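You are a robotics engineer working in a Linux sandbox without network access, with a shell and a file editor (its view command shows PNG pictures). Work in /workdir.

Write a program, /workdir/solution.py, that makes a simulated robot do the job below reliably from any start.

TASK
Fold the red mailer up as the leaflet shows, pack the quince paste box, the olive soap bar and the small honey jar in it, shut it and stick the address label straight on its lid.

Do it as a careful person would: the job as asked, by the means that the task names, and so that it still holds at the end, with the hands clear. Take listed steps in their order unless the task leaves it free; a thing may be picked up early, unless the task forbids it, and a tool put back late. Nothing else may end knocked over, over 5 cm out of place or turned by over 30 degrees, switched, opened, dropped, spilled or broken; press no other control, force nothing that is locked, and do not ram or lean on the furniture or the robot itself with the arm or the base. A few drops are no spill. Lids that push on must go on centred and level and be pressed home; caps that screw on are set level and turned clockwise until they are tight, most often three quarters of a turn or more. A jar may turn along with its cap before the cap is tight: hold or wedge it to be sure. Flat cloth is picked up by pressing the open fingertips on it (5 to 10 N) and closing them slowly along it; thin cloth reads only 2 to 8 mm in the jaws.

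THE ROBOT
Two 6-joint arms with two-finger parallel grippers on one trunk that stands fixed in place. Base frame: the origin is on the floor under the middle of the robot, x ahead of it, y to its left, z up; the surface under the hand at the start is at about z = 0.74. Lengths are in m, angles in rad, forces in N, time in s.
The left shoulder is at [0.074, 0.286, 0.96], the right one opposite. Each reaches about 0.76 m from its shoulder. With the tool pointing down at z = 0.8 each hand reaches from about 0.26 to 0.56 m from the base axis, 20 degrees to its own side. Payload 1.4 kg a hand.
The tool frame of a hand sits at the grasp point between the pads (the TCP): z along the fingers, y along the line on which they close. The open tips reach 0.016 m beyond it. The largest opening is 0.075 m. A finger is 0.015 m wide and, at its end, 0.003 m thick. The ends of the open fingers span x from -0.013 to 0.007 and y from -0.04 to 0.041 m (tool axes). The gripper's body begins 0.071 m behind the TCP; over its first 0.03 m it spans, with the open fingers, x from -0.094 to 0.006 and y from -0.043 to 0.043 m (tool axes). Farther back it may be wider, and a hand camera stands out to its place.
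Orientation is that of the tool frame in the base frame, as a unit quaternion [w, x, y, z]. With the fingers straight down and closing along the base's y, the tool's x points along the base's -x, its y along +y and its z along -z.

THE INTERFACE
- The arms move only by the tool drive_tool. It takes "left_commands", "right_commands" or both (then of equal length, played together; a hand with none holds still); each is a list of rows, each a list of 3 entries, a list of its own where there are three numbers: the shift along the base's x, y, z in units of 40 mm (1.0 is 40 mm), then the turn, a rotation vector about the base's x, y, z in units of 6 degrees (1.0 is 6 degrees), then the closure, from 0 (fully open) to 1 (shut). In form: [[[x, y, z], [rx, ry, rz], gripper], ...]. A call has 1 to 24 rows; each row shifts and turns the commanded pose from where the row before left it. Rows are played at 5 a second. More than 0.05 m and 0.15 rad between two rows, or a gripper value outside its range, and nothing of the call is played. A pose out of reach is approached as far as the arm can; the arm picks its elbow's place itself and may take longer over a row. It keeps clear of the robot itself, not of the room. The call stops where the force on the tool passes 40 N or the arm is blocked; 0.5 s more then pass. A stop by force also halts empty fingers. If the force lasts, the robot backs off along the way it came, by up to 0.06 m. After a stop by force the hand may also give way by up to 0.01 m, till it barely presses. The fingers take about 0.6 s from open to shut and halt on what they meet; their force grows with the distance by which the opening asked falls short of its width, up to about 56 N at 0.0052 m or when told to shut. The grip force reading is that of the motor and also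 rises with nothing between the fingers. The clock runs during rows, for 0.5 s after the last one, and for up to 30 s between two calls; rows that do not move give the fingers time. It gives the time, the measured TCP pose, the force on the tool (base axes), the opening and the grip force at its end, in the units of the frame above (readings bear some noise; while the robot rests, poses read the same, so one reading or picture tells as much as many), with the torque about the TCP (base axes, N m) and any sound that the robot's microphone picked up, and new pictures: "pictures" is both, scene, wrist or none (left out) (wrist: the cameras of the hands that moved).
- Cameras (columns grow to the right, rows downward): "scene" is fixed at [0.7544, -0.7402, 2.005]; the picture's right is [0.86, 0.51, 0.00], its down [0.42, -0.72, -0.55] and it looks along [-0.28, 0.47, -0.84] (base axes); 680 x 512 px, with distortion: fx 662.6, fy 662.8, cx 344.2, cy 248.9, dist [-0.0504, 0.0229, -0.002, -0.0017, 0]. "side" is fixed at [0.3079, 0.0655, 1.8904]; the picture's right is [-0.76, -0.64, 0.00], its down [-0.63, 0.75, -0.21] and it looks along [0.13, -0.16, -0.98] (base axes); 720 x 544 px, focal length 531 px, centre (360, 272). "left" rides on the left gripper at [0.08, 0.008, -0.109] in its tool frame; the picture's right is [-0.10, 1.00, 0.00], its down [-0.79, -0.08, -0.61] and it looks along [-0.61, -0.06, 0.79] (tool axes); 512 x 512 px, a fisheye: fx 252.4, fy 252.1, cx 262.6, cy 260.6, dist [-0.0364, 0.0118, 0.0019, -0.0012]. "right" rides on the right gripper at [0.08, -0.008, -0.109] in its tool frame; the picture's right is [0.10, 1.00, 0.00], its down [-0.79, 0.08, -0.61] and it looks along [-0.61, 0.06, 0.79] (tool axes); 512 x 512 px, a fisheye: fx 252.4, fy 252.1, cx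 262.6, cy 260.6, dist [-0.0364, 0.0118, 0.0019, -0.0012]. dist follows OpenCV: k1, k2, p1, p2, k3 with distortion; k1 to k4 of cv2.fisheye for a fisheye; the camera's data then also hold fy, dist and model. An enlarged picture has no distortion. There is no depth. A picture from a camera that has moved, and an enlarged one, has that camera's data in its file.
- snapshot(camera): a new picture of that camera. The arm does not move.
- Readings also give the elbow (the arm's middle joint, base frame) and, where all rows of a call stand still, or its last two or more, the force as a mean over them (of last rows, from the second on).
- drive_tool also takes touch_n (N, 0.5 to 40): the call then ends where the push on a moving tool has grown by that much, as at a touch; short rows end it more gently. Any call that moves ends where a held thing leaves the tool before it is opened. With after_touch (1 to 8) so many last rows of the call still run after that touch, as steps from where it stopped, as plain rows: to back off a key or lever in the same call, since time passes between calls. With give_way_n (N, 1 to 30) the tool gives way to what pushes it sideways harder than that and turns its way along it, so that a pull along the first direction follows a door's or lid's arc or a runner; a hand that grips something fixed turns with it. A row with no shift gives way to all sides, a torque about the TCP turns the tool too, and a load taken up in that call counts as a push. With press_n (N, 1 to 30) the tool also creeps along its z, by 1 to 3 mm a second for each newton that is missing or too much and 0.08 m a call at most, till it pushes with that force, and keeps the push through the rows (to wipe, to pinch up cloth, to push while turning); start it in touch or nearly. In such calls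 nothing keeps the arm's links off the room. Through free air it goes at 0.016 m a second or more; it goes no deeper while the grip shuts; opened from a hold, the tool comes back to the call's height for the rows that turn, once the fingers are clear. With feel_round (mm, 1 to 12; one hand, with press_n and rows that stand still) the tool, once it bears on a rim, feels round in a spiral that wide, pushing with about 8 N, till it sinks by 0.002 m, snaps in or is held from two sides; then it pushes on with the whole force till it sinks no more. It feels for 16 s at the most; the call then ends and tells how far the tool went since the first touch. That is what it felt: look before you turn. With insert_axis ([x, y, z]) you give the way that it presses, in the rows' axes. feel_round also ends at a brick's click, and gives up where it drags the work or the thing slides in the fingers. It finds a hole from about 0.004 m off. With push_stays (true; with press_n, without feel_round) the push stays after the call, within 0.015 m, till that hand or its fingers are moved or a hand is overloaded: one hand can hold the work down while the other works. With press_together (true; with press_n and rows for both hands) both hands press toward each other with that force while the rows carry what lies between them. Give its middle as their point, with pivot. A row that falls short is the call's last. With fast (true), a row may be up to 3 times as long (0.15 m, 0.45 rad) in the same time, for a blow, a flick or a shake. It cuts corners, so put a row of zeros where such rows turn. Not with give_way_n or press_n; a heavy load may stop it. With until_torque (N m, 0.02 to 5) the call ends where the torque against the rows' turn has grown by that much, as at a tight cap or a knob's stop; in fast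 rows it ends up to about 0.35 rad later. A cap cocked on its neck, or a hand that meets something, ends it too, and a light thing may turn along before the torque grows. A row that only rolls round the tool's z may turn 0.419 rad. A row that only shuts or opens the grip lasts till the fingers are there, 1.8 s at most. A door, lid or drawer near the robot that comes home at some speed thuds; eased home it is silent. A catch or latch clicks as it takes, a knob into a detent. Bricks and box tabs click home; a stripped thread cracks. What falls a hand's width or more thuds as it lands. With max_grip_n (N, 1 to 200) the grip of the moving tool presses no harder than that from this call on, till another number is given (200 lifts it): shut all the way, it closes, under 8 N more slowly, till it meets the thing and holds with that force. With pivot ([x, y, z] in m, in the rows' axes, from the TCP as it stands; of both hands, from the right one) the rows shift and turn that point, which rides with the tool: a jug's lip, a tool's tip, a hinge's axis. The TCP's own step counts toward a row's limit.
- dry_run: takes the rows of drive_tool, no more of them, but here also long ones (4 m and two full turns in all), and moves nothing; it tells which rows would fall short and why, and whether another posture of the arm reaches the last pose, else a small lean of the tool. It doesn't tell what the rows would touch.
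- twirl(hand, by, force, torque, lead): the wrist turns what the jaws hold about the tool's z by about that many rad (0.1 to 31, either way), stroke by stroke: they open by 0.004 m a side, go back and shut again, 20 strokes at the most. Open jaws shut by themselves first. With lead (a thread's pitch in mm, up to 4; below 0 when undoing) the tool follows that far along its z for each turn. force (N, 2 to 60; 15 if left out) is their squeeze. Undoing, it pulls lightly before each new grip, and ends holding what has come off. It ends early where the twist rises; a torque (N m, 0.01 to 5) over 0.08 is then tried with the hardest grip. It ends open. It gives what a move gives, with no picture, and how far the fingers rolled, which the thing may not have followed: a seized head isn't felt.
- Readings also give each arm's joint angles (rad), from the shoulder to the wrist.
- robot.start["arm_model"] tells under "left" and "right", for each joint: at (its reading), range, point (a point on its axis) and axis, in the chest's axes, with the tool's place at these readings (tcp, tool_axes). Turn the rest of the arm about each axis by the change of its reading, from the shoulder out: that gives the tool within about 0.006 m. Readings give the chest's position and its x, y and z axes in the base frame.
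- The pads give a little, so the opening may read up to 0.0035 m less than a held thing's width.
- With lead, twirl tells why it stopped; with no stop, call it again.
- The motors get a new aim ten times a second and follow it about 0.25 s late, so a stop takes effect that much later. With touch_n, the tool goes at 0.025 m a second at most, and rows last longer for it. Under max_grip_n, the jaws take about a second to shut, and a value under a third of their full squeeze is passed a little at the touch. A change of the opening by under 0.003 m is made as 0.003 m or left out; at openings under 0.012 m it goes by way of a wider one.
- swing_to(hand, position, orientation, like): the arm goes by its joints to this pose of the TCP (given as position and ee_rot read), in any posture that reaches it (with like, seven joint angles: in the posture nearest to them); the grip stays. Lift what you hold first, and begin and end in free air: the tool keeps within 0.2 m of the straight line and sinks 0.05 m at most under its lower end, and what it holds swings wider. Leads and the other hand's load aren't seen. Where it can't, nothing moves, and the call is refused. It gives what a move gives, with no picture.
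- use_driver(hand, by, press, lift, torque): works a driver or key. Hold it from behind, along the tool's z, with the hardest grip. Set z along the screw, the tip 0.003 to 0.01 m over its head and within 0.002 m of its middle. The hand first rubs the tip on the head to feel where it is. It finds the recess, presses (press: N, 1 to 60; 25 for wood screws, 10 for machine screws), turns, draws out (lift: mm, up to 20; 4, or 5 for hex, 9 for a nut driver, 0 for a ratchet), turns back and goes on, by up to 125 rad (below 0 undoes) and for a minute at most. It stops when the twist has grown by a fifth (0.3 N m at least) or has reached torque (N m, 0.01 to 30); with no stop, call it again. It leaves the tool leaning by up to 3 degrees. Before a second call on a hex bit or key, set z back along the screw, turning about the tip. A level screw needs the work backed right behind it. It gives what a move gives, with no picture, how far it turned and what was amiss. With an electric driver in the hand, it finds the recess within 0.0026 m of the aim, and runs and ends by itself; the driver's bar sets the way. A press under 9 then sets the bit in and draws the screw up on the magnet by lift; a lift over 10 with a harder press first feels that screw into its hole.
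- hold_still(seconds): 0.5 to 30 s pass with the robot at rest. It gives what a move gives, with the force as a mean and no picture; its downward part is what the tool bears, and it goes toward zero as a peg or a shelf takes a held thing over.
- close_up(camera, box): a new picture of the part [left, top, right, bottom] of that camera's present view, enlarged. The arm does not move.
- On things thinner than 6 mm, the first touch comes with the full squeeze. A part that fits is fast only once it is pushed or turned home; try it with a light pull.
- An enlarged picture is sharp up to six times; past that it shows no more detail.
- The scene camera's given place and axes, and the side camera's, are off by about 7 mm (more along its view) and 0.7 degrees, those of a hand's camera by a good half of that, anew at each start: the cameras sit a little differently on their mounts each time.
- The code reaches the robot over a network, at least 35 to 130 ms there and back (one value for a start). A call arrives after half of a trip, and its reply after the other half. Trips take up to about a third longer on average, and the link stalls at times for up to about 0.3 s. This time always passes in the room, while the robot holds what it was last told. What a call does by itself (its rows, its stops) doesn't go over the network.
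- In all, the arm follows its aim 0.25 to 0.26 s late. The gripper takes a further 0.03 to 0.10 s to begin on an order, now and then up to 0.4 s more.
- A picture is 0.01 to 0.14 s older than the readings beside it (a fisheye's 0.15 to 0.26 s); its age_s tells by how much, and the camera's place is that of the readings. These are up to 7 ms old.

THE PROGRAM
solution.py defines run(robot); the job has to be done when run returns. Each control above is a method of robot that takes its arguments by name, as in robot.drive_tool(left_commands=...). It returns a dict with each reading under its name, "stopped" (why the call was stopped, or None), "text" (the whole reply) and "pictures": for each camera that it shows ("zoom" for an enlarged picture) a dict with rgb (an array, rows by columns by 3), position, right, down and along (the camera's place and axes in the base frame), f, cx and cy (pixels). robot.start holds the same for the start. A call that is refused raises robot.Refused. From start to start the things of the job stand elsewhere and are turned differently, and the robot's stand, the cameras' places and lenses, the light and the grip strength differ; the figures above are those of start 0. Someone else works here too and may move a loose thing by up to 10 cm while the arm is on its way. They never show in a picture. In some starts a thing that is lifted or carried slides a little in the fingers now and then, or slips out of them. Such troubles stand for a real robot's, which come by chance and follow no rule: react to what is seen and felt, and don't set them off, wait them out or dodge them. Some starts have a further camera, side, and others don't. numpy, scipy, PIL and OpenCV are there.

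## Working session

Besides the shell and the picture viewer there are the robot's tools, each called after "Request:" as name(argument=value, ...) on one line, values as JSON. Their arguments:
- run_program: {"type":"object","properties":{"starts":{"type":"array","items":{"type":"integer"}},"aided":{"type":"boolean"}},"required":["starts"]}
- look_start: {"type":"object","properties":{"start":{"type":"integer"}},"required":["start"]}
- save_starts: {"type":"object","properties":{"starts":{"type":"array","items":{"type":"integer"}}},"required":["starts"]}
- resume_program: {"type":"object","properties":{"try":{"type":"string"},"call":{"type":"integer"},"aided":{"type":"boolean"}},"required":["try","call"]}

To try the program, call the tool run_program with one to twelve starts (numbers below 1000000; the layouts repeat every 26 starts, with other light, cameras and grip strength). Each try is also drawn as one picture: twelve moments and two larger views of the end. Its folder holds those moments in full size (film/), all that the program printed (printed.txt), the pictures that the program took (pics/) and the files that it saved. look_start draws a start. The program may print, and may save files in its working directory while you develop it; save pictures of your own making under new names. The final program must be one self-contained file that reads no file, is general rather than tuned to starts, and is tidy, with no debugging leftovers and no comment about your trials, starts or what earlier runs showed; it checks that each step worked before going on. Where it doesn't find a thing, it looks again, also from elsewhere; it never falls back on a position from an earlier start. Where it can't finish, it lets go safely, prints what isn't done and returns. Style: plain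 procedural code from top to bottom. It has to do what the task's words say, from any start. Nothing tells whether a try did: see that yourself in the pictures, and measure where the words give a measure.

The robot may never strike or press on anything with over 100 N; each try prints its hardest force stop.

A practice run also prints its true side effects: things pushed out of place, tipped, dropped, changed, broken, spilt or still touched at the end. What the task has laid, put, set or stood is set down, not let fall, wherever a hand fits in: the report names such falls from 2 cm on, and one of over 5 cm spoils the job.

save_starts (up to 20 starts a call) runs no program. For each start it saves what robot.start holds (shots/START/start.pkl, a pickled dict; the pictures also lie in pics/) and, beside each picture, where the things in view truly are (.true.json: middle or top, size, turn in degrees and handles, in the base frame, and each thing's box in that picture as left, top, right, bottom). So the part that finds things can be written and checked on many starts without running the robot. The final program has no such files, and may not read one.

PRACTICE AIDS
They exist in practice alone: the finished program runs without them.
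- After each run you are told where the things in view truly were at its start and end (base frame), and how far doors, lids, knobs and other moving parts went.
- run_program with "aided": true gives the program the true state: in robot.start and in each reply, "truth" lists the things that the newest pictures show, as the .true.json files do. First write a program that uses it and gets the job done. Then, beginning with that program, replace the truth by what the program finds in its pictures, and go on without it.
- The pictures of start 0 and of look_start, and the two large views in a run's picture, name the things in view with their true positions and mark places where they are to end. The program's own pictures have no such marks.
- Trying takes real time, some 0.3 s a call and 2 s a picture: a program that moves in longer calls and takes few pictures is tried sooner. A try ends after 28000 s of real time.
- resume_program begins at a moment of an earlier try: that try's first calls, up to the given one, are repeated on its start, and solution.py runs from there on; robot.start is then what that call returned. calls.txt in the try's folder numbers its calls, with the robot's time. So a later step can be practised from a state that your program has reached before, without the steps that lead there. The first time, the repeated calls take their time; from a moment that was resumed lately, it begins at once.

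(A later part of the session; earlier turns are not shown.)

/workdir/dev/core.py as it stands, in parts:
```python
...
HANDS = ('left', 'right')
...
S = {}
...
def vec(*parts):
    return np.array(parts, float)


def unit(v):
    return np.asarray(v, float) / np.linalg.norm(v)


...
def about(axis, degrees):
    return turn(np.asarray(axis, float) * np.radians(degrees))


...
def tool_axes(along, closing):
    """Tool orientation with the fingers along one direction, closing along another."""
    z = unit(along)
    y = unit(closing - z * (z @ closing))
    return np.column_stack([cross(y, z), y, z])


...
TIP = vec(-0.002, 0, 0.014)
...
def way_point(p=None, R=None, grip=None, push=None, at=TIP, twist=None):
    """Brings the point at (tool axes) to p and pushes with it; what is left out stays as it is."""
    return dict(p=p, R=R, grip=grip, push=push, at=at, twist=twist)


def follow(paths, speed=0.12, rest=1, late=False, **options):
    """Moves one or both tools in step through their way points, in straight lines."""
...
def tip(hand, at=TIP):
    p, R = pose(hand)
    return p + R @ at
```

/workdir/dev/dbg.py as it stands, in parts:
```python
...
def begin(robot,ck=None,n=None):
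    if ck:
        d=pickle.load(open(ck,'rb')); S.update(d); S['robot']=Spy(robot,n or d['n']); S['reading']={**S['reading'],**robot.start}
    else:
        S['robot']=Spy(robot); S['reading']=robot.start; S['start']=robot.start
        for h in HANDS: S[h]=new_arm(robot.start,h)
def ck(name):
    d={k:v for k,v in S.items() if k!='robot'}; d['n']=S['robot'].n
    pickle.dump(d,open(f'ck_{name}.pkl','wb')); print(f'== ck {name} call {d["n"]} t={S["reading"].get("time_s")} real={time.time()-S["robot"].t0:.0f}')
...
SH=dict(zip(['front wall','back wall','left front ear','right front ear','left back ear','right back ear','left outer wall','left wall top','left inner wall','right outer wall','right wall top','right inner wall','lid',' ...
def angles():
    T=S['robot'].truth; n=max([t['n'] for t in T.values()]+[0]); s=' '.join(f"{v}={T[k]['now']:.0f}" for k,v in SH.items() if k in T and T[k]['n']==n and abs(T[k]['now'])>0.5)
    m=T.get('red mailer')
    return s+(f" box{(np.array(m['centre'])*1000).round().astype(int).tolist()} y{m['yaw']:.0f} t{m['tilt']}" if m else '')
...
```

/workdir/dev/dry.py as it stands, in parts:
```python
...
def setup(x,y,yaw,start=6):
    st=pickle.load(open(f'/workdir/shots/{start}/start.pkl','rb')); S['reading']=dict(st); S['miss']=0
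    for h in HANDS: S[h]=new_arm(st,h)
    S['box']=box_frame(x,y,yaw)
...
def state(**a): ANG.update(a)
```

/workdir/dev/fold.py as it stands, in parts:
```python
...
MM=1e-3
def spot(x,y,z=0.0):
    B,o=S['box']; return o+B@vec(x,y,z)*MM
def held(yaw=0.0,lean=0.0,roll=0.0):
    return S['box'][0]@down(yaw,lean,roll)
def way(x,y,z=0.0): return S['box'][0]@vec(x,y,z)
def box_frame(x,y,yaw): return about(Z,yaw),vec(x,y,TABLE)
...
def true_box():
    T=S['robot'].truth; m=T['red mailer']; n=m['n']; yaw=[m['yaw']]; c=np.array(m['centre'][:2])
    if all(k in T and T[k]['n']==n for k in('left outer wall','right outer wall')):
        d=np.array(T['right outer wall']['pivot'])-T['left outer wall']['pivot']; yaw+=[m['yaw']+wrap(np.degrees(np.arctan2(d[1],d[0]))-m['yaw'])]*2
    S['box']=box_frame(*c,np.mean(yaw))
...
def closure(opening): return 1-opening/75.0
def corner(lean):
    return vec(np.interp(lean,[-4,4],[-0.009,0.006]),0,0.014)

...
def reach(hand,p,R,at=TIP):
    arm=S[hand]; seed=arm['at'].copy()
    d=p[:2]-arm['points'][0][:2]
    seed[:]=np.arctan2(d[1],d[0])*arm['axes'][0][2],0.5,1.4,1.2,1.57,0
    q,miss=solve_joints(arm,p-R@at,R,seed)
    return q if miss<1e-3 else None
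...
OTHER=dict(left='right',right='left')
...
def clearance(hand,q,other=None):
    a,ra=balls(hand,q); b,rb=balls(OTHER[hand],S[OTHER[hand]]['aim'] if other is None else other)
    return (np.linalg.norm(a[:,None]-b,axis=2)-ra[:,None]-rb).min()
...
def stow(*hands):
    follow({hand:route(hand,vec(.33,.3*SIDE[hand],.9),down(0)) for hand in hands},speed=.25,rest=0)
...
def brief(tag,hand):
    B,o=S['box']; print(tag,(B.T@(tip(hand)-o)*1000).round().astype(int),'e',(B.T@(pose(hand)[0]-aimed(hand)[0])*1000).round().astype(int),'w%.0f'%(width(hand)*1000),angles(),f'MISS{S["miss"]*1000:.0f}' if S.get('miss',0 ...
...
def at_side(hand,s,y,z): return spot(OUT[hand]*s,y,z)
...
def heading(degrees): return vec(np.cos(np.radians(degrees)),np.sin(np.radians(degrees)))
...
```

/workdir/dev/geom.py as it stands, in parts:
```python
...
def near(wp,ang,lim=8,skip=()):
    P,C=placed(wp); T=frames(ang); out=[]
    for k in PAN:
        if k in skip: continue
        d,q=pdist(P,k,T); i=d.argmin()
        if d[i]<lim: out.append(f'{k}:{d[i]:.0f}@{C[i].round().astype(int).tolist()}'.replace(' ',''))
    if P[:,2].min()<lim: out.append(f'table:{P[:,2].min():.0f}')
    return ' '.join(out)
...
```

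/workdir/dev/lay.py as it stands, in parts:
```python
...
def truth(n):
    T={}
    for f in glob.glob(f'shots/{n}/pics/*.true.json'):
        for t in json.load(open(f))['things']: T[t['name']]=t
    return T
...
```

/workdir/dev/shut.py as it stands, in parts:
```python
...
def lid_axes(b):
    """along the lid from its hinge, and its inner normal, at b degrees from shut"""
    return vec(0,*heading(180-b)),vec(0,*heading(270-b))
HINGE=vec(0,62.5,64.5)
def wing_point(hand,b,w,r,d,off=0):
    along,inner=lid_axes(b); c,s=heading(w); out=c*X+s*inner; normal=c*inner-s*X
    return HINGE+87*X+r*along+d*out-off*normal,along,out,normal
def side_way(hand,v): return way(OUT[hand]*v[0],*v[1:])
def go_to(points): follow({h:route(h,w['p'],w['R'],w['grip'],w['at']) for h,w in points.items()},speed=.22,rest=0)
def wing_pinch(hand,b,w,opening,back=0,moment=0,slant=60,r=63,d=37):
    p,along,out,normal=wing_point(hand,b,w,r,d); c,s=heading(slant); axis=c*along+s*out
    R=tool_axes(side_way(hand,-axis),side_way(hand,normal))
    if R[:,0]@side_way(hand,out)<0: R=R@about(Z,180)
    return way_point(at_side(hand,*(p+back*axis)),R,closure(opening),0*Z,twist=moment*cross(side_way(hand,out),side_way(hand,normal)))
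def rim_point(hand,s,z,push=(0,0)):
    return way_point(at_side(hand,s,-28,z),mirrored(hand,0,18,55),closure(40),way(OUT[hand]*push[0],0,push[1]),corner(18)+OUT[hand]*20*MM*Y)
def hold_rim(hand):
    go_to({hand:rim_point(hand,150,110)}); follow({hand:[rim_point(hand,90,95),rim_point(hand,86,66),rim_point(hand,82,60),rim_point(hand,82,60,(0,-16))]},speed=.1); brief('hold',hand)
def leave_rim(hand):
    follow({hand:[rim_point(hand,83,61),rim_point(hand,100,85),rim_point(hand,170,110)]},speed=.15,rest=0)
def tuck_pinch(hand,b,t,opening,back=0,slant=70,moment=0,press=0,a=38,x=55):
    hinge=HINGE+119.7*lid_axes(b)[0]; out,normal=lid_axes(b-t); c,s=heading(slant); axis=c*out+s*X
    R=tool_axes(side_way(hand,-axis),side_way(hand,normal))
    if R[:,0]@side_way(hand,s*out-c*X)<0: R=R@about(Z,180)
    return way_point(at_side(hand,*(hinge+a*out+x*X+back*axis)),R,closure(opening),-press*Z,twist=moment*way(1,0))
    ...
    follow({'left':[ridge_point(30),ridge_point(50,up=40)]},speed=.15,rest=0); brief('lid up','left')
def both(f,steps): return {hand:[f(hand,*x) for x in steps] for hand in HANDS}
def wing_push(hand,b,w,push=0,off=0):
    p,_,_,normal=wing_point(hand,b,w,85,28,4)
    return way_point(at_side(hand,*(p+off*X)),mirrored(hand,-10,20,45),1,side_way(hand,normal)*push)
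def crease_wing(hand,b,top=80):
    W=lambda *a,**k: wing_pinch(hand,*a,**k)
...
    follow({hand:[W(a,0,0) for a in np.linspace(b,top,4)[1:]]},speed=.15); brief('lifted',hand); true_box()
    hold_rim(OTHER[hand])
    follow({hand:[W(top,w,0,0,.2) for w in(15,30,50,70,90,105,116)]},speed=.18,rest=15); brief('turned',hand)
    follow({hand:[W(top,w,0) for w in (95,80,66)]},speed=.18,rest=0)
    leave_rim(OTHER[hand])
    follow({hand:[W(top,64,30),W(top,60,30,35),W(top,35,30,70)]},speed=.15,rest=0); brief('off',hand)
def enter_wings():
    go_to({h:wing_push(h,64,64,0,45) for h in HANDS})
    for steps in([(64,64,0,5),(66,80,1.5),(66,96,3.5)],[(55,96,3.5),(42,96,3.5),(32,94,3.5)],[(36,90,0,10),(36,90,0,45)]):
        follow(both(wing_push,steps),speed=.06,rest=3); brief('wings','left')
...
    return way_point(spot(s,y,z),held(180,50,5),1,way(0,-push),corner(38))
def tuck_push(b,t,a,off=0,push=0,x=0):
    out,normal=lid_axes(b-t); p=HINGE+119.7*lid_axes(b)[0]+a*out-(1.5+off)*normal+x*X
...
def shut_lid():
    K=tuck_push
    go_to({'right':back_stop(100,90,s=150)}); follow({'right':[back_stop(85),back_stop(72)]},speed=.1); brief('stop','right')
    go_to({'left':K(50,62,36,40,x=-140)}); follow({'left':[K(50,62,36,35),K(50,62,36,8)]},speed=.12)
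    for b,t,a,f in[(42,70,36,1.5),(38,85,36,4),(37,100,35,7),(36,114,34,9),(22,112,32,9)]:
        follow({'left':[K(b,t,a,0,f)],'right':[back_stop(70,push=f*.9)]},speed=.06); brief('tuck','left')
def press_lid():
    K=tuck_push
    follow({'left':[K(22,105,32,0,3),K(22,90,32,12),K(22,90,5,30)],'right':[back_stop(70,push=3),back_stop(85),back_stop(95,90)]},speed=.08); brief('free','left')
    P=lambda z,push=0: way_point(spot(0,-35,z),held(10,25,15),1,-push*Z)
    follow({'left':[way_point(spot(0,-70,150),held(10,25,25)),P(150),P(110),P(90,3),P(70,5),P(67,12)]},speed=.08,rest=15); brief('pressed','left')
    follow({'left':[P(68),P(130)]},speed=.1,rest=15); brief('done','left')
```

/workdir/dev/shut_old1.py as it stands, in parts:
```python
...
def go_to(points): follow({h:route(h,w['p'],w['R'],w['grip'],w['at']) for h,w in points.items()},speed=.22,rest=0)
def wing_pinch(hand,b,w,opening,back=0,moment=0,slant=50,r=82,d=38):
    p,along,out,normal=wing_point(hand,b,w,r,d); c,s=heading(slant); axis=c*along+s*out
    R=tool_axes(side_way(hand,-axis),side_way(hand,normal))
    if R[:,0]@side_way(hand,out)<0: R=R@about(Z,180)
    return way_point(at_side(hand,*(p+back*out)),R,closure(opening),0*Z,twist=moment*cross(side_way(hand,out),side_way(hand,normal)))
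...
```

Request:
resume_program(try="061_start6", call=280, aided=true)

```text
start 6: the program ran to its end; ended at 712 s after 53 calls; force stops 0; side effects: fp box flap is still touched; picture: runs/068_start6/film.png
truly, at the start (base frame, m): red mailer middle [0.38, -0.051, 0.741], turned -84.0 degrees; quince paste box middle [0.555, 0.309, 0.749], turned 170.0 degrees; red mailer inside top [0.384, -0.051, 0.743], turned -84.0 degrees; olive soap bar middle [0.338, 0.341, 0.749], turned 68.0 degrees; small honey jar middle [0.404, -0.472, 0.759], turned -104.0 degrees; address label middle [0.532, -0.446, 0.815], turned -114.0 degrees; red mailer left front ear middle [0.276, 0.062, 0.741], turned to -0.0 degrees (shut 90.0, open 0.0); red mailer right inner wall middle [0.4, -0.249, 0.741], turned to 0.0 degrees (shut 90.0, open 0.0); red mailer right wall top middle [0.397, -0.215, 0.741], turned to 0.0 degrees (shut 90.0, open 0.0); red mailer right outer wall middle [0.393, -0.18, 0.741], turned to 0.0 degrees (shut 90.0, open 0.0); red mailer right front ear middle [0.301, -0.182, 0.741], turned to -0.0 degrees (shut 90.0, open 0.0); red mailer left outer wall middle [0.367, 0.078, 0.741], turned to 0.0 degrees (shut 90.0, open 0.0); red mailer left wall top middle [0.363, 0.113, 0.741], turned to 0.0 degrees (shut 90.0, open 0.0); red mailer left inner wall middle [0.36, 0.147, 0.741], turned to 0.0 degrees (shut 90.0, open 0.0); red mailer front wall middle [0.288, -0.06, 0.741], turned to 0.0 degrees (shut 90.0, open 0.0); red mailer right back ear middle [0.484, -0.163, 0.741], turned to 0.0 degrees (shut 90.0, open 0.0)
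truly, at the end (base frame, m): red mailer middle [0.406, 0.041, 0.741], turned -99.0 degrees; quince paste box middle [0.416, 0.087, 0.752], turned 171.0 degrees; red mailer inside top [0.41, 0.041, 0.743], turned -99.0 degrees; olive soap bar middle [0.383, 0.017, 0.752], turned -98.0 degrees; small honey jar middle [0.431, -0.008, 0.762], turned -88.0 degrees; address label middle [0.532, -0.446, 0.815], turned -114.0 degrees; red mailer lid middle [0.445, 0.035, 0.86], turned to 24.0 degrees (shut 90.0, open 0.0); red mailer tuck flap middle [0.395, 0.043, 0.921], turned to 54.5 degrees (shut 90.0, open 0.0); red mailer back wall middle [0.468, 0.031, 0.773], turned to 89.0 degrees (shut 90.0, open 0.0); red mailer right lid wing middle [0.41, -0.058, 0.852], turned to 63.4 degrees (shut 90.0, open 0.0); red mailer front wall middle [0.345, 0.051, 0.773], turned to 89.2 degrees (shut 90.0, open 0.0); red mailer left lid wing middle [0.442, 0.134, 0.852], turned to 62.8 degrees (shut 90.0, open 0.0); red mailer right back ear middle [0.425, -0.058, 0.772], turned to 89.5 degrees (shut 90.0, open 0.0); red mailer right wall top middle [0.391, -0.053, 0.804], turned to 94.5 degrees (shut 90.0, open 0.0); red mailer left wall top middle [0.422, 0.135, 0.804], turned to 94.5 degrees (shut 90.0, open 0.0); red mailer right inner wall middle [0.391, -0.049, 0.773], turned to 84.8 degrees (shut 90.0, open 0.0)
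truly, parts that move: red mailer left front ear turns from 90 (shut) to 0 (open) degrees: -0 at the start, -0 to -0 on the way, -0 at the end; red mailer right inner wall turns from 90 (shut) to 0 (open) degrees: 0 at the start, 0 to 86.7 on the way, 84.8 at the end; red mailer right wall top turns from 90 (shut) to 0 (open) degrees: 0 at the start, 0 to 94.7 on the way, 94.5 at the end; red mailer right outer wall turns from 90 (shut) to 0 (open) degrees: 0 at the start, 0 to 89.6 on the way, 89.6 at the end; red mailer right front ear turns from 90 (shut) to 0 (open) degrees: -0 at the start, -0 to 89.5 on the way, 89.5 at the end; red mailer left outer wall turns from 90 (shut) to 0 (open) degrees: 0 at the start, 0 to 89.7 on the way, 89.6 at the end; red mailer left wall top turns from 90 (shut) to 0 (open) degrees: 0 at the start, 0 to 94.9 on the way, 94.5 at the end; red mailer left inner wall turns from 90 (shut) to 0 (open) degrees: 0 at the start, 0 to 88 on the way, 84.8 at the end
-5  9  4] w30 F=90 rf=90 LO=90 LT=95 LI=84 RO=90 RT=95 RI=85 lid=24 lw=51 rw=-9 tk=51 box[405, 33, 742] y-91 t0 
pinch [122  37 120] e [-2  1 -1] w2 B=89 rf=90 LO=90 LT=95 LI=84 RO=90 RT=95 RI=85 lid=25 lw=51 tk=51 box[406, 33, 742] y-91 t0 
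lifted [121  55 125] e [-3  3 -1] w2 B=89 rf=90 LO=90 LT=95 LI=84 RO=90 RT=95 RI=85 lid=12 lw=51 rw=-1 tk=51 box[408, 34, 742] y-92 t0 
hold [-96 -27  39] e [-1 -6 -6] w41 F=90 B=89 rf=90 LO=90 LT=95 LI=85 RO=90 RT=95 RI=85 lid=12 lw=51 rw=-1 box[409, 34, 741] y-92 t0 
turned [ 69  21 123] e [-2  3  2] w2 F=90 rf=90 LO=90 LT=95 LI=84 RO=90 RT=95 RI=85 lid=10 lw=51 rw=114 tk=42 box[408, 37, 741] y-93 t0 
off [168  -1 160] e [1 8 8] w30 F=90 rf=90 LO=90 LT=95 LI=85 RO=90 RT=95 RI=85 lid=24 lw=51 rw=51 tk=46 box[404, 40, 741] y-96 t0 
== ck n call 316 t=665.2 real=168
wings [-83   0 132] e [ 5 -2  2] w0 F=90 rf=90 LO=90 LT=95 LI=85 RO=90 RT=95 RI=85 lid=23 lw=105 rw=111 tk=46 box[398, 40, 741] y-95 t0 
wings [-82 -31  86] e [ 6 -6  0] w0 F=90 rf=90 LO=90 LT=95 LI=85 RO=90 RT=95 RI=85 lid=31 lw=89 rw=98 tk=46 box[398, 40, 741] y-95 t0 
wings [-137  -23   89] e [-1  0 -2] w0 F=90 rf=90 LO=90 LT=95 LI=85 RO=90 RT=95 RI=85 lid=29 lw=82 rw=82 tk=46 box[398, 40, 741] y-95 t0 
== ck o call 320 t=675.7 real=179
stop [ 5 72 52] e [ 0 -1 -6] w0 F=90 B=90 rf=90 LO=90 LT=95 LI=85 RO=90 RT=95 RI=85 lid=32 lw=84 rw=84 box[398, 40, 741] y-95 t0 
tuck [ -5 -58 125] e [-4  1 -3] w0 F=90 B=90 rf=90 LT=95 LI=85 RO=90 RT=95 RI=85 lid=32 lw=84 rw=84 tk=47 box[396, 40, 741] y-96 t0 
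tuck [ -3 -54 112] e [-3  3 -1] w0 F=90 B=90 rf=90 LT=95 LI=85 RO=90 RT=95 RI=85 lid=32 lw=84 rw=84 tk=47 box[393, 42, 741] y-97 t0 
tuck [-10 -42 106] e [-9  8  0] w0 F=90 B=91 LT=95 LI=85 RO=90 RT=95 RI=85 lid=29 lw=83 rw=83 tk=47 box[378, 45, 741] y-98 t0 
tuck [ -9 -31 108] e [-8 11  6] w0 F=90 B=91 LT=95 LI=85 RO=90 RT=95 RI=85 lid=21 lw=64 rw=65 tk=53 box[373, 46, 741] y-99 t0 
tuck [ -5 -28  96] e [-5 21 18] w0 F=90 B=91 LT=95 LI=85 RO=90 RT=95 RI=85 lid=20 lw=64 rw=64 tk=64 box[371, 46, 741] y-100 t0 
== ck p call 329 t=697.0 real=206
free [  0 -77 120] e [0 2 3] w0 F=90 B=91 rf=90 LT=95 LI=85 RT=95 RI=85 lid=23 lw=64 rw=64 tk=58 box[370, 46, 741] y-100 t0 
pressed [-10 -53  48] e [-10 -17 -18] w0 F=89 B=89 rf=90 LO=90 LT=94 LI=85 RO=90 RT=94 RI=85 lid=25 rw=64 tk=102 box[398, 46, 741] y-100 t0 
done [  0 -34 131] e [0 1 1] w0 F=89 B=89 rf=90 LT=94 LI=85 RO=90 RT=94 RI=85 lid=24 lw=63 rw=63 tk=54 box[406, 41, 741] y-99 t0 
== ck z call 333 t=711.8 real=229
```

```bash
cd /workdir; head -14 runs/068_start6/printed.txt | cut -c1-200
```

```text
hold [-54  66 217] e [ 1 -1 -4] w2 B=90 rf=90 LO=90 LT=91 LI=88 RO=90 RT=93 RI=87 lid=-4 tk=12 box[402, 30, 742] y-93 t0 
turned [-53  95 176] e [ 2 -2  6] w2 B=89 rf=90 LO=90 LT=91 LI=88 RO=90 RT=93 RI=87 lid=-10 tk=104 box[402, 31, 757] y-94 t14 
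off [-179   25  202] e [-4  8  3] w40 F=89 rf=90 LO=90 LT=91 LI=88 RO=90 RT=93 RI=87 lid=1 tk=58 box[399, 33, 741] y-92 t0 
lid down [-22 -57  83] e [-3 -1 -3] w40 F=89 B=91 rf=90 LO=90 LT=95 LI=84 RT=95 RI=85 lid=82 lw=-21 rw=-21 tk=58 box[399, 33, 741] y-92 t0 
lid up [-14  -8 203] e [4 6 4] w40 F=89 rf=90 LO=90 LT=95 LI=84 RO=90 RT=95 RI=85 lid=50 lw=-9 rw=-9 tk=58 box[400, 32, 742] y-92 t0 
== ck m call 294 t=606.8 real=53
pinch [-125   13  103] e [-1 -1 -3] w2 B=91 rf=90 LO=90 LT=95 LI=84 RO=90 RT=95 RI=85 lid=48 lw=1 rw=-9 tk=58 box[400, 32, 742] y-92 t0 
lifted [-127   55  124] e [-3  3 -2] w2 B=90 rf=90 LO=90 LT=95 LI=84 RO=90 RT=95 RI=85 lid=12 lw=-2 rw=-9 tk=58 box[407, 33, 742] y-91 t0 
hold [ 95 -24  33] e [ -1  -4 -12] w41 F=90 B=90 rf=90 LO=90 LT=95 LI=84 RO=90 RT=95 RI=85 lid=12 lw=-2 rw=-9 box[406, 33, 742] y-91 t0 
turned [-70  17 118] e [ 1 -2 -2] w2 F=90 rf=90 LO=90 LT=95 LI=84 RO=90 RT=95 RI=85 lid=9 lw=114 rw=-9 tk=51 box[406, 31, 742] y-90 t0 
off [-172    0  155] e [-5  9  4] w30 F=90 rf=90 LO=90 LT=95 LI=84 RO=90 RT=95 RI=85 lid=24 lw=51 rw=-9 tk=51 box[405, 33, 742] y-91 t0 
pinch [122  37 120] e [-2  1 -1] w2 B=89 rf=90 LO=90 LT=95 LI=84 RO=90 RT=95 RI=85 lid=25 lw=51 tk=51 box[406, 33, 742] y-91 t0 
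lifted [121  55 125] e [-3  3 -1] w2 B=89 rf=90 LO=90 LT=95 LI=84 RO=90 RT=95 RI=85 lid=12 lw=51 rw=-1 tk=51 box[408, 34, 742] y-92 t0 
hold [-96 -27  39] e [-1 -6 -6] w41 F=90 B=89 rf=90 LO=90 LT=95 LI=85 RO=90 RT=95 RI=85 lid=12 lw=51 rw=-1 box[409, 34, 741] y-92 t0 
```

View /workdir/runs/068_start6/film.png

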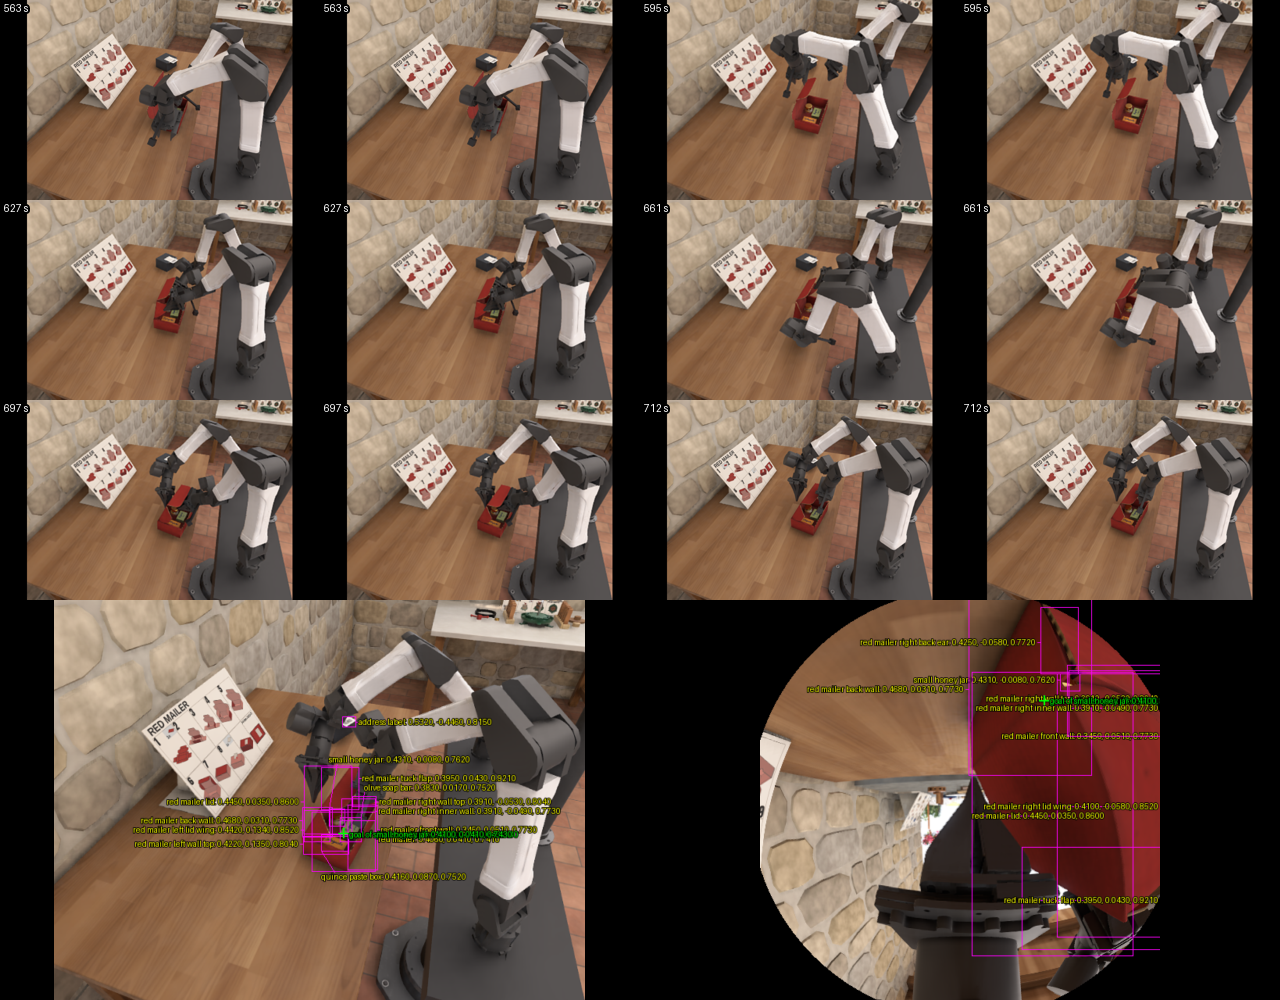

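```bash
cd /workdir/dev
cat > d7.py <<'E'
from dry import *
import shut, geom
from shut import *
base=dict(F=90,B=90,lf=90,lb=90,rf=90,rb=90,LO=90,LT=90,LI=90,RO=90,RT=90,RI=90,lw=0,rw=0,tk=13)
setup(.405,.02,-90); C=S['box']
def show(hand,f,ang,skip):
    S['box']=C; P=f(); q=reach(hand,P['p'],P['R'],P['at'])
    if q is None: s='--'
    else:
        m=np.minimum(q-S[hand]['low'],S[hand]['high']-q); s=f'j{m.argmin()+1}={np.degrees(m.min()):.0f}'
        o=rim_point(OTHER[hand],82,60); c=clearance(hand,q,reach(OTHER[hand],o['p'],o['R'],o['at']))
        if c<.04: s+=f' A{c*1000:.0f}'
    cam=P['p']+P['R']@(vec(.08,0,-.115)-TIP)
    if cam[0]<.215 and cam[2]<.94: s+='CAM'
    S['box']=box_frame(0,0,0); n=geom.near(f(),ang,lim=8,skip=skip)
    return s+''.join(' '+x.split('@')[0] for x in n.split())
for hand in HANDS:
  for slant,r,d in((45,82,40),(50,82,38),(55,82,38),(55,88,40),(60,88,40)):
    print(hand,slant,r,' | '.join(show(hand,lambda:wing_pinch(hand,b,w,0,slant=slant,r=r,d=d),{**base,'lid':90-b,hand[0]+'w':w},[hand[0]+'w']) for b,w in((95,0),(86,90),(86,135),(86,145),(86,152),(93,152),(98,152))))
def tp(hand,b,t,slant,x,a=38):
    w=tuck_pinch(hand,b,t,0,slant=slant,x=x,a=a); w['R']=w['R']@about(Z,180); return w
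for hand in HANDS:
  for slant,x in((20,10),(35,10),(45,10),(55,10),(45,30),(35,40)):
    print(hand,slant,x,' | '.join(show(hand,lambda:tp(hand,b,t,slant,x),{**base,'lid':90-b,'lw':86,'rw':86,'tk':t},['tk']) for b,t in((98,13),(92,13),(100,50),(105,90),(108,102),(114,108),(120,113))))
E
python d7.py
```

```text
left 45 82 j4=26 | j3=47 | j6=29 tk:-1 | j6=14 tk:-1 | j4=4 A37 lid:8 tk:-1 | -- lid:8 tk:-1 | -- lid:8 tk:-1
left 50 82 j4=28 | j3=42 | j6=26 tk:1 | j6=11 tk:-1 | -- tk:-1 | -- tk:-1 | -- tk:-1
left 55 82 j4=29 | j3=37 | j6=23 tk:6 | j6=6 tk:-1 | -- tk:-1 | -- tk:-1 | -- tk:-1
left 55 88 j4=27 | j3=38 | j6=22 | j6=5 tk:-1 | -- tk:-1 | -- tk:-1 | -- tk:-1
left 60 88 j5=28 | j3=33 | j6=18 | -- tk:1 | -- tk:-1 | -- tk:-1 | -- tk:-1
right 45 82 j4=31 | j3=54 | j4=22 tk:-1 | j4=4 tk:-1 | -- lid:8 tk:-1 | -- lid:8 tk:-1 | -- lid:8 tk:-1
right 50 82 j4=34 | j3=49 | j6=20 tk:1 | -- tk:-1 | -- tk:-1 | -- tk:-1 | -- tk:-1
right 55 82 j5=33 | j3=45 | j6=16 tk:6 | -- tk:-1 | -- tk:-1 | -- tk:-1 | -- tk:-1
right 55 88 j5=33 | j3=45 | j6=16 | -- tk:-1 | -- tk:-1 | -- tk:-1 | -- tk:-1
right 60 88 j5=28 | j3=40 | j6=11 | -- tk:1 | -- tk:-1 | -- tk:-1 | -- tk:-1
left 20 10 j4=9 | j4=25 | j6=58 | j4=34 | j4=13 | j4=13 | j4=15
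left 35 10 j4=27 | j4=39 | j6=54 | j4=26 | j4=7 | j4=7 | j4=9
left 45 10 j4=37 | j4=49 | j6=52 | j4=22 | j4=5 | j4=5 | j4=7
left 55 10 j5=39 | j5=41 | j6=52 | j4=20 | j4=4 | j4=5 | j4=7 lw:6
left 45 30 j4=36 | j4=47 | j6=50 | j4=21 | j4=3 | j4=4 | j4=6
left 35 40 j4=27 | j4=39 | j6=51 | j4=24 | j4=4 | j4=4 | j4=6
right 20 10 -- | j4=21 | j6=62 | j4=38 | j4=18 | j4=18 | j4=20
right 35 10 j4=26 | j4=39 | j6=57 | j4=29 | j4=11 | j4=11 | j4=13
right 45 10 j4=39 | j4=50 | j6=56 | j4=25 | j4=9 | j4=9 | j4=11
right 55 10 j5=41 | j5=45 | j6=55 | j4=21 | j4=7 | j4=8 | j4=10 rw:6
right 45 30 j4=38 | j4=50 | j6=54 | j4=23 | j4=7 | j4=7 | j4=9
right 35 40 j4=27 | j4=39 | j6=55 | j4=27 | j4=8 | j4=8 | j4=10
```

```bash
cd /workdir/dev; cp shut.py shut_old2.py; python - <<'E'
s=open('shut.py').read()
s=s.replace("slant=60,r=63,d=37","slant=50,r=82,d=38")
i=s.index("def tuck_pinch")
s=s[:i]+'''def both(f,steps): return {hand:[f(hand,*x) for x in steps] for hand in HANDS}
def crease_wing(hand,b,top=88):
    W=lambda *a,**k: wing_pinch(hand,*a,**k)
    go_to({hand:W(b,0,55,50)}); follow({hand:[W(b,0,55)]},speed=.1); follow({hand:[W(b,0,0)]},rest=3); brief('pinch',hand)
    follow({hand:[W(top,w,0,0,.2) for w in(15,30,50,70,90,110,122,130)]},speed=.18,rest=15); brief('turned',hand)
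    follow({hand:[W(top,w,0) for w in (110,90,74)]},speed=.18,rest=0)
    follow({hand:[W(top,72,30),W(top,70,30,50),W(top,55,30,70)]},speed=.15,rest=0); brief('off',hand)
def tuck_pinch(hand,b,t,opening,back=0,moment=0,press=0,a=36,x=15,slant=38):
    hinge=HINGE+119.7*lid_axes(b)[0]; out,normal=lid_axes(b-t); c,s=heading(slant); axis=c*out+s*X
    R=tool_axes(side_way(hand,-axis),side_way(hand,normal))
    if R[:,0]@side_way(hand,s*out-c*X)>0: R=R@about(Z,180)
    return way_point(at_side(hand,*(hinge+a*out+x*X+back*axis)),R,closure(opening),-press*Z,twist=moment*way(1,0))
def crease_tuck(hand,b):
    T=lambda *a,**k: tuck_pinch(hand,*a,**k)
    go_to({hand:T(b,13,55,50)}); follow({hand:[T(b,13,55)]},speed=.1); follow({hand:[T(b,13,0)]},rest=3); brief('hold',hand)
    follow({hand:[T(b,t,0,moment=.25) for b,t in((98,25),(101,45),(105,68),(110,90),(116,110))]},speed=.15,rest=15); brief('turned',hand)
    follow({hand:[T(100,80,0),T(88,62,0)]},speed=.15,rest=0)
def lid_fork(hand,b,w=90,push=0,press=0,off=0,up=0):
    p,along,out,normal=wing_point(hand,b,w,85,27,1.5); inner=lid_axes(b)[1]; c,s=heading(np.interp(b,[25,68],[10,52]))
    R=tool_axes(side_way(hand,-c*unit(X-inner)-s*along),side_way(hand,X+inner))
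    if R[:,0]@side_way(hand,along)<0: R=R@about(Z,180)
    low=np.sign(R[:,1]@side_way(hand,X))
    return way_point(at_side(hand,*(p+off*X-up*inner)),R,closure(38),side_way(hand,press*inner-push*X),TIP+low*19*MM*Y)
def enter_wings():
    T=lambda *a,**k: tuck_pinch('right',*a,**k); F=lid_fork
    leave_rim('left'); follow({'right':[T(78,60,0),T(68,58,0,press=1)]},speed=.12); brief('lowered','right')
    go_to({'left':F('left',68,76,off=35,up=25)}); follow({'left':[F('left',68,76,off=6,up=12),F('left',68,76,off=4,press=1.5)]},speed=.08); brief('fork','left')
    follow({'right':[T(68,58,40),T(68,58,40,70)]},speed=.15,rest=0); brief('off','right')
    go_to({'right':F('right',68,76,off=60,up=25)}); follow({'right':[F('right',68,76,off=6,up=12),F('right',68,76,off=4,press=.7)]},speed=.08); brief('fork','right')
    for steps in([(67,98,4,.7)],[(55,98,4,1.2),(42,98,4,1.5)],[(27,94,3,1.8)]):
        follow(both(F,steps),speed=.06,rest=3); brief('wings','left')
    follow(both(F,[(27,90,0,1.8)]),rest=15); follow(both(F,[(35,90,0,0,5,5),(40,90,0,0,45,40)]),speed=.1,rest=0); brief('wings','left')
def back_stop(y=70,z=52,push=0,s=10):
    return way_point(spot(s,y,z),held(180,50,5),1,way(0,-push),corner(38))
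def tuck_push(b,t,a,off=0,push=0,x=0):
    out,normal=lid_axes(b-t); p=HINGE+119.7*lid_axes(b)[0]+a*out-(1.5+off)*normal+x*X
    return way_point(spot(*p),held(10,25,42),1,way(*(push*unit(HINGE-p))))
def shut_lid(b):
    K=tuck_push
    go_to({'right':back_stop(100,100,s=150)}); follow({'right':[back_stop(90,70),back_stop(80),back_stop(71)]},speed=.1); brief('stop','right')
    go_to({'left':K(b,60,36,40,x=-140)}); follow({'left':[K(b,60,36,35),K(b,60,36,8)]},speed=.12)
    lag={hand:0*Z for hand in HANDS}
    for b,t,a,f in[(b,68,36,1),(b-2,80,36,2.5),(b-3,92,36,4),(37,104,35,5),(36,116,34,6),(36,116,34,6),(28,116,33,6),(21,114,32,6)]:
        w={'left':K(b,t,a,0,f),'right':back_stop(push=f*.9)}
        follow({h:[{**w[h],'p':w[h]['p']+lag[h]}] for h in HANDS},speed=.06); brief('tuck','left'); print('   stop',S['box'][0].T@(tip('right',w['right']['at'])-w['right']['p'])*1000)
        for h in HANDS: lag[h]=np.clip(lag[h]-.7*(tip(h,w[h]['at'])-w[h]['p']),-.025,.025)
def press_lid():
    K=tuck_push
    follow({'left':[K(21,105,32,0,3),K(21,90,32,12),K(22,90,5,30)],'right':[back_stop(70,push=3),back_stop(85),back_stop(95,90)]},speed=.08); brief('free','left')
    P=lambda z,push=0: way_point(spot(0,-35,z),held(10,25,15),1,-push*Z)
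    follow({'left':[way_point(spot(0,-70,150),held(10,25,25)),P(150),P(110),P(90,3),P(70,5),P(67,12)]},speed=.08,rest=15); brief('pressed','left')
    follow({'left':[P(68),P(130)]},speed=.1,rest=15); brief('done','left')
'''
open('shut.py','w').write(s)
E
cat > d4.py <<'E'
from dry import *
import shut, geom
from shut import *
base=dict(F=90,B=90,lf=90,lb=90,rf=90,rb=90,LO=90,LT=90,LI=90,RO=90,RT=90,RI=90,lw=85,rw=85)
for n in('brief','settle','true_box'): setattr(shut,n,lambda *a,**k:None)
setup(float(sys.argv[1]),float(sys.argv[2]),float(sys.argv[3])); state(**base); state(lid=-5,tk=13,lw=0,rw=0); LIM[0]=14
stow(*HANDS); hold_rim('right'); SKIP.update(['lw']); crease_wing('left',95); SKIP.clear(); state(lw=74); leave_rim('right'); hold_rim('left'); SKIP.update(['rw']);crease_wing('right',95); SKIP.clear(); state(rw=74); SKIP.update(['tk','lid','lw','rw']); crease_tuck('right',95); enter_wings(); SKIP.clear(); state(lid=50,tk=60,lw=88,rw=88); shut_lid(40)
S['box']=box_frame(0,0,0)
for b,w in((68,76),(55,98),(27,94)): print('fork',b,geom.near(lid_fork('left',b,w),dict(base,lid=90-b,tk=60,lw=w,rw=w),lim=10))
for b,t in((95,13),(116,110),(68,58)): print('tuck',b,geom.near(tuck_pinch('right',b,t,0),dict(base,lid=90-b,tk=t,lw=74,rw=74),lim=14,skip=['tk']))
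E
python d4.py .405 .02 -92 | grep -v ' n[0-9]* $'
```

```text
hold_rim:37 r n10 RO=5#6@-1,20,0 rf=7#6@6,20,5 RT=1#6@-2,20,5 RI=1#6@-4,20,8
leave_rim:39 r n7 rf=7#2@6,20,5 RO=5#0@6,-20,12 RT=1#2@-2,20,5 RI=1#2@-4,20,8
hold_rim:37 l n10 LO=5#6@-1,-20,0 lf=7#6@6,-20,5 LT=1#6@-2,-20,5 LI=1#6@-4,-20,8
leave_rim:39 l n7 lf=6#2@6,-20,5 LO=4#2@-11,-20,3 LT=0#2@-10,-20,6 LI=1#2@-6,-20,8
enter_wings:70 l n5 LO=14#4@-9,23,8 LT=11#4@-7,20,14 LI=12#4@-7,20,14
enter_wings:70 r n5 RO=14#4@-9,-23,8 RT=11#4@-7,-20,14 RI=12#4@-7,-20,14
enter_wings:71 l n1 LO=13#0@-7,20,14 LT=10#0@-7,20,14 LI=12#0@-7,20,14
enter_wings:71 r n1 RO=13#0@-7,-20,14 RT=10#0@-7,-20,14 RI=12#0@-7,-20,14
shut_lid:79 r n11 B=2#10@3,6,-3 lid=2#10@4,7,-5
shut_lid:80 l n8 tk=4#7@4,-2,14
shut_lid:84 l n2 tk=-1#1@-9,-1,11
shut_lid:84 r n2 B=1#1@4,6,-1 lid=1#1@4,7,-5
   stop [ 0. -0.  0.]
shut_lid:84 l n1 tk=-1#0@6,0,-6
shut_lid:84 r n1 B=1#0@4,6,-1 lid=1#0@4,7,-5
   stop [ 0. -0.  0.]
shut_lid:84 l n1 tk=-1#0@3,8,-11
shut_lid:84 r n1 B=1#0@4,6,-1 lid=1#0@4,7,-5
   stop [ 0. -0.  0.]
shut_lid:84 l n1 tk=-1#0@6,-4,-24
shut_lid:84 r n1 B=1#0@4,6,-1 lid=1#0@4,7,-5
   stop [ 0. -0.  0.]
shut_lid:84 l n1 tk=-1#0@6,2,-26
shut_lid:84 r n1 B=1#0@4,6,-1 lid=1#0@4,7,-5
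   stop [ 0. -0.  0.]
shut_lid:84 l n1 tk=-1#0@6,2,-26
shut_lid:84 r n1 B=1#0@4,6,-1 lid=1#0@4,7,-5
   stop [ 0. -0.  0.]
shut_lid:84 l n2 tk=-1#0@-10,0,-28
shut_lid:84 r n2 B=1#0@4,6,-1 lid=1#0@4,7,-5
   stop [ 0. -0.  0.]
shut_lid:84 l n2 tk=-1#0@-8,4,-40 F=11#1@6,-4,8
shut_lid:84 r n2 B=1#0@4,6,-1 lid=1#0@4,7,-5
   stop [ 0. -0.  0.]
fork 68 lid:-1@[6,-20,9] lw:-1@[1,19,14]
fork 55 lid:-1@[3,-21,14] lw:-1@[5,20,14]
fork 27 lid:-1@[6,-20,14] lw:-1@[6,19,14] LT:9@[-9,22,14]
tuck 95 
tuck 116 
tuck 68 
```

```bash
cd /workdir; cat > solution.py <<'E'
import sys
sys.path.insert(0,'/workdir/dev')
from shut import *
def beta(): return 90-S['robot'].truth['lid']['now']
@main
def run(robot):
    begin(robot,'/workdir/runs/061_start6/ck_l.pkl'); true_box()
    hold_rim('right'); true_box(); crease_wing('left',beta()); leave_rim('right'); true_box(); hold_rim('left'); true_box(); crease_wing('right',beta()); true_box(); crease_tuck('right',beta()); true_box(); ck('m')
    enter_wings(); true_box(); ck('n'); shut_lid(beta()); ck('o'); press_lid()
E
sed -i "s/^def angles():/QUIET={'F':90,'B':90,'lf':90,'rf':90,'lb':90,'rb':90,'LO':90,'RO':90,'LT':92,'RT':92,'LI':87,'RI':87}\ndef angles():/; s/and abs(T\[k\]\['now'\])>0.5)/and abs(T[k]['now'])>0.5 and not(S.get('quiet') and abs(T[k]['now']-QUIET.get(v,999))<4))/" dev/dbg.py; sed -i "s/ck_l.pkl'); true_box()/ck_l.pkl'); true_box(); S['quiet']=1/" solution.py
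```

```text
(no output)
```

Request:
resume_program(try="061_start6", call=280, aided=true)

```text
start 6: the program ran to its end; ended at 708 s after 55 calls; force stops 0; side effects: none; picture: runs/069_start6/film.png
truly, at the start (base frame, m): red mailer middle [0.38, -0.051, 0.741], turned -84.0 degrees; quince paste box middle [0.555, 0.309, 0.749], turned 170.0 degrees; red mailer inside top [0.384, -0.051, 0.743], turned -84.0 degrees; olive soap bar middle [0.338, 0.341, 0.749], turned 68.0 degrees; small honey jar middle [0.404, -0.472, 0.759], turned -104.0 degrees; address label middle [0.532, -0.446, 0.815], turned -114.0 degrees; red mailer left front ear middle [0.276, 0.062, 0.741], turned to -0.0 degrees (shut 90.0, open 0.0); red mailer right inner wall middle [0.4, -0.249, 0.741], turned to 0.0 degrees (shut 90.0, open 0.0); red mailer right wall top middle [0.397, -0.215, 0.741], turned to 0.0 degrees (shut 90.0, open 0.0); red mailer right outer wall middle [0.393, -0.18, 0.741], turned to 0.0 degrees (shut 90.0, open 0.0); red mailer right front ear middle [0.301, -0.182, 0.741], turned to -0.0 degrees (shut 90.0, open 0.0); red mailer left outer wall middle [0.367, 0.078, 0.741], turned to 0.0 degrees (shut 90.0, open 0.0); red mailer left wall top middle [0.363, 0.113, 0.741], turned to 0.0 degrees (shut 90.0, open 0.0); red mailer left inner wall middle [0.36, 0.147, 0.741], turned to 0.0 degrees (shut 90.0, open 0.0); red mailer front wall middle [0.288, -0.06, 0.741], turned to 0.0 degrees (shut 90.0, open 0.0); red mailer right back ear middle [0.484, -0.163, 0.741], turned to 0.0 degrees (shut 90.0, open 0.0)
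truly, at the end (base frame, m): red mailer middle [0.365, 0.014, 0.741], turned -94.0 degrees; quince paste box middle [0.372, 0.058, 0.752], turned 175.0 degrees; red mailer inside top [0.369, 0.014, 0.743], turned -94.0 degrees; olive soap bar middle [0.345, -0.014, 0.752], turned -93.0 degrees; small honey jar middle [0.396, -0.035, 0.762], turned -84.0 degrees; address label middle [0.532, -0.446, 0.815], turned -114.0 degrees; red mailer lid middle [0.406, 0.011, 0.86], turned to 22.5 degrees (shut 90.0, open 0.0); red mailer tuck flap middle [0.357, 0.015, 0.922], turned to 56.3 degrees (shut 90.0, open 0.0); red mailer back wall middle [0.427, 0.009, 0.773], turned to 89.0 degrees (shut 90.0, open 0.0); red mailer front wall middle [0.303, 0.018, 0.773], turned to 89.3 degrees (shut 90.0, open 0.0); red mailer left lid wing middle [0.392, 0.106, 0.853], turned to 72.4 degrees (shut 90.0, open 0.0); red mailer right lid wing middle [0.378, -0.081, 0.853], turned to 74.3 degrees (shut 90.0, open 0.0); red mailer left wall top middle [0.372, 0.109, 0.804], turned to 94.6 degrees (shut 90.0, open 0.0); red mailer right back ear middle [0.393, -0.084, 0.772], turned to 89.5 degrees (shut 90.0, open 0.0); red mailer right wall top middle [0.358, -0.081, 0.804], turned to 92.8 degrees (shut 90.0, open 0.0); red mailer right inner wall middle [0.358, -0.077, 0.773], turned to 86.6 degrees (shut 90.0, open 0.0)
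truly, parts that move: red mailer left front ear turns from 90 (shut) to 0 (open) degrees: -0 at the start, -0 to -0 on the way, -0 at the end; red mailer right inner wall turns from 90 (shut) to 0 (open) degrees: 0 at the start, 0 to 86.6 on the way, 86.6 at the end; red mailer right wall top turns from 90 (shut) to 0 (open) degrees: 0 at the start, 0 to 92.9 on the way, 92.8 at the end; red mailer right outer wall turns from 90 (shut) to 0 (open) degrees: 0 at the start, 0 to 90.3 on the way, 89.6 at the end; red mailer right front ear turns from 90 (shut) to 0 (open) degrees: -0 at the start, -0 to 89.8 on the way, 89.5 at the end; red mailer left outer wall turns from 90 (shut) to 0 (open) degrees: 0 at the start, 0 to 89.8 on the way, 89.6 at the end; red mailer left wall top turns from 90 (shut) to 0 (open) degrees: 0 at the start, 0 to 94.9 on the way, 94.6 at the end; red mailer left inner wall turns from 90 (shut) to 0 (open) degrees: 0 at the start, 0 to 88 on the way, 84.7 at the end
lid=-6 lw=71 box[398, 19, 741] y-93 t0 
turned [ 61  31 144] e [-1  1 -1] w2 lw=71 rw=130 tk=13 box[398, 20, 741] y-93 t0 
off [140 -15 194] e [0 2 5] w30 lid=-5 lw=71 rw=73 tk=13 box[395, 19, 741] y-95 t0 
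hold [ 16  68 216] e [ 1  0 -3] w2 lid=-6 lw=71 rw=73 tk=13 box[395, 19, 741] y-95 t0 
turned [ 14  78 175] e [-1 -2 -1] w2 B=86 lid=-18 lw=71 rw=73 tk=106 box[396, 19, 742] y-95 t0 
== ck m call 305 t=634.0 real=116
lowered [ 17 -15 180] e [ 2  2 -2] w2 lid=17 lw=71 rw=73 tk=63 box[393, 20, 742] y-94 t0 
fork [-92  25 136] e [-6  5 -3] w37 lid=16 lw=71 rw=73 tk=64 box[391, 19, 741] y-94 t0 
off [ 57 -73 190] e [-1 -1 -2] w40 lid=10 lw=71 rw=73 tk=60 box[380, 17, 741] y-91 t0 
fork [ 87  19 134] e [ 1  0 -4] w37 lid=9 lw=72 rw=77 tk=60 box[369, 21, 741] y-90 t0 
wings [-69  14 136] e [ 2 -3 -1] w37 lid=7 lw=114 rw=126 tk=60 box[362, 18, 741] y-91 t0 
wings [-63 -18 116] e [ 8 -8  4] w37 lid=31 lw=112 rw=129 tk=60 box[362, 18, 741] y-91 t0 
wings [-67 -29  92] e [  6 -10   1] w37 lid=52 lw=103 rw=125 tk=60 box[362, 18, 741] y-91 t0 
wings [-119   19  142] e [1 4 2] w37 lid=29 lw=83 rw=84 tk=60 box[362, 18, 741] y-91 t0 
== ck n call 318 t=666.2 real=176
stop [ 7 71 52] e [ 2 -1 -6] w0 lid=30 lw=84 rw=84 box[361, 18, 741] y-91 t0 
tuck [ -2 -32 165] e [-2 -1 -1] w0 lid=30 lw=84 rw=84 tk=73 box[361, 18, 741] y-91 t0 
   stop [ 0.9  0.2 -5.1]
tuck [ -2 -31 156] e [-3  2  0] w0 lid=30 lw=84 rw=85 tk=90 box[360, 18, 741] y-92 t0 
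   stop [ 1.6 -5.3 -4.7]
tuck [ -2 -29 151] e [-4  4  4] w0 lid=30 lw=84 rw=85 tk=103 box[359, 18, 741] y-93 t0 
   stop [ 2.7 -8.8 -2.1]
tuck [ -7 -42 104] e [-10   9   1] w0 lid=28 lw=83 rw=83 tk=64 box[355, 18, 741] y-94 t0 
   stop [  0.9 -13.   -0.2]
tuck [  0 -37 105] e [-8 12  4] w0 lid=28 lw=83 rw=83 tk=63 box[354, 19, 741] y-94 t0 
   stop [ -1.8 -14.1  -1. ]
tuck [  2 -40 104] e [-6 12  5] w0 lid=28 lw=83 rw=83 tk=63 box[354, 19, 741] y-93 t0 
   stop [ -2.9 -12.7   0.2]
tuck [ -1 -45  88] e [-7 12  5] w0 lid=28 lw=83 rw=83 tk=63 box[354, 19, 741] y-93 t0 
   stop [ -2.6 -12.4   0.2]
tuck [  2 -46  79] e [-5 14  8] w0 lid=28 lw=83 rw=83 tk=63 box[353, 19, 741] y-94 t0 
   stop [ -1.3 -12.8   0.1]
== ck o call 331 t=693.1 real=213
free [  1 -79 119] e [1 1 2] w0 lid=28 lw=83 rw=83 tk=63 box[346, 19, 741] y-94 t0 
pressed [-19 -58  45] e [-18 -22 -21] w0 lid=24 lw=72 rw=74 tk=107 box[353, 20, 741] y-95 t0 
done [  1 -37 130] e [ 1 -2  0] w0 lid=22 lw=72 rw=74 tk=56 box[365, 14, 741] y-94 t0 
== ck z call 335 t=708.0 real=233
```

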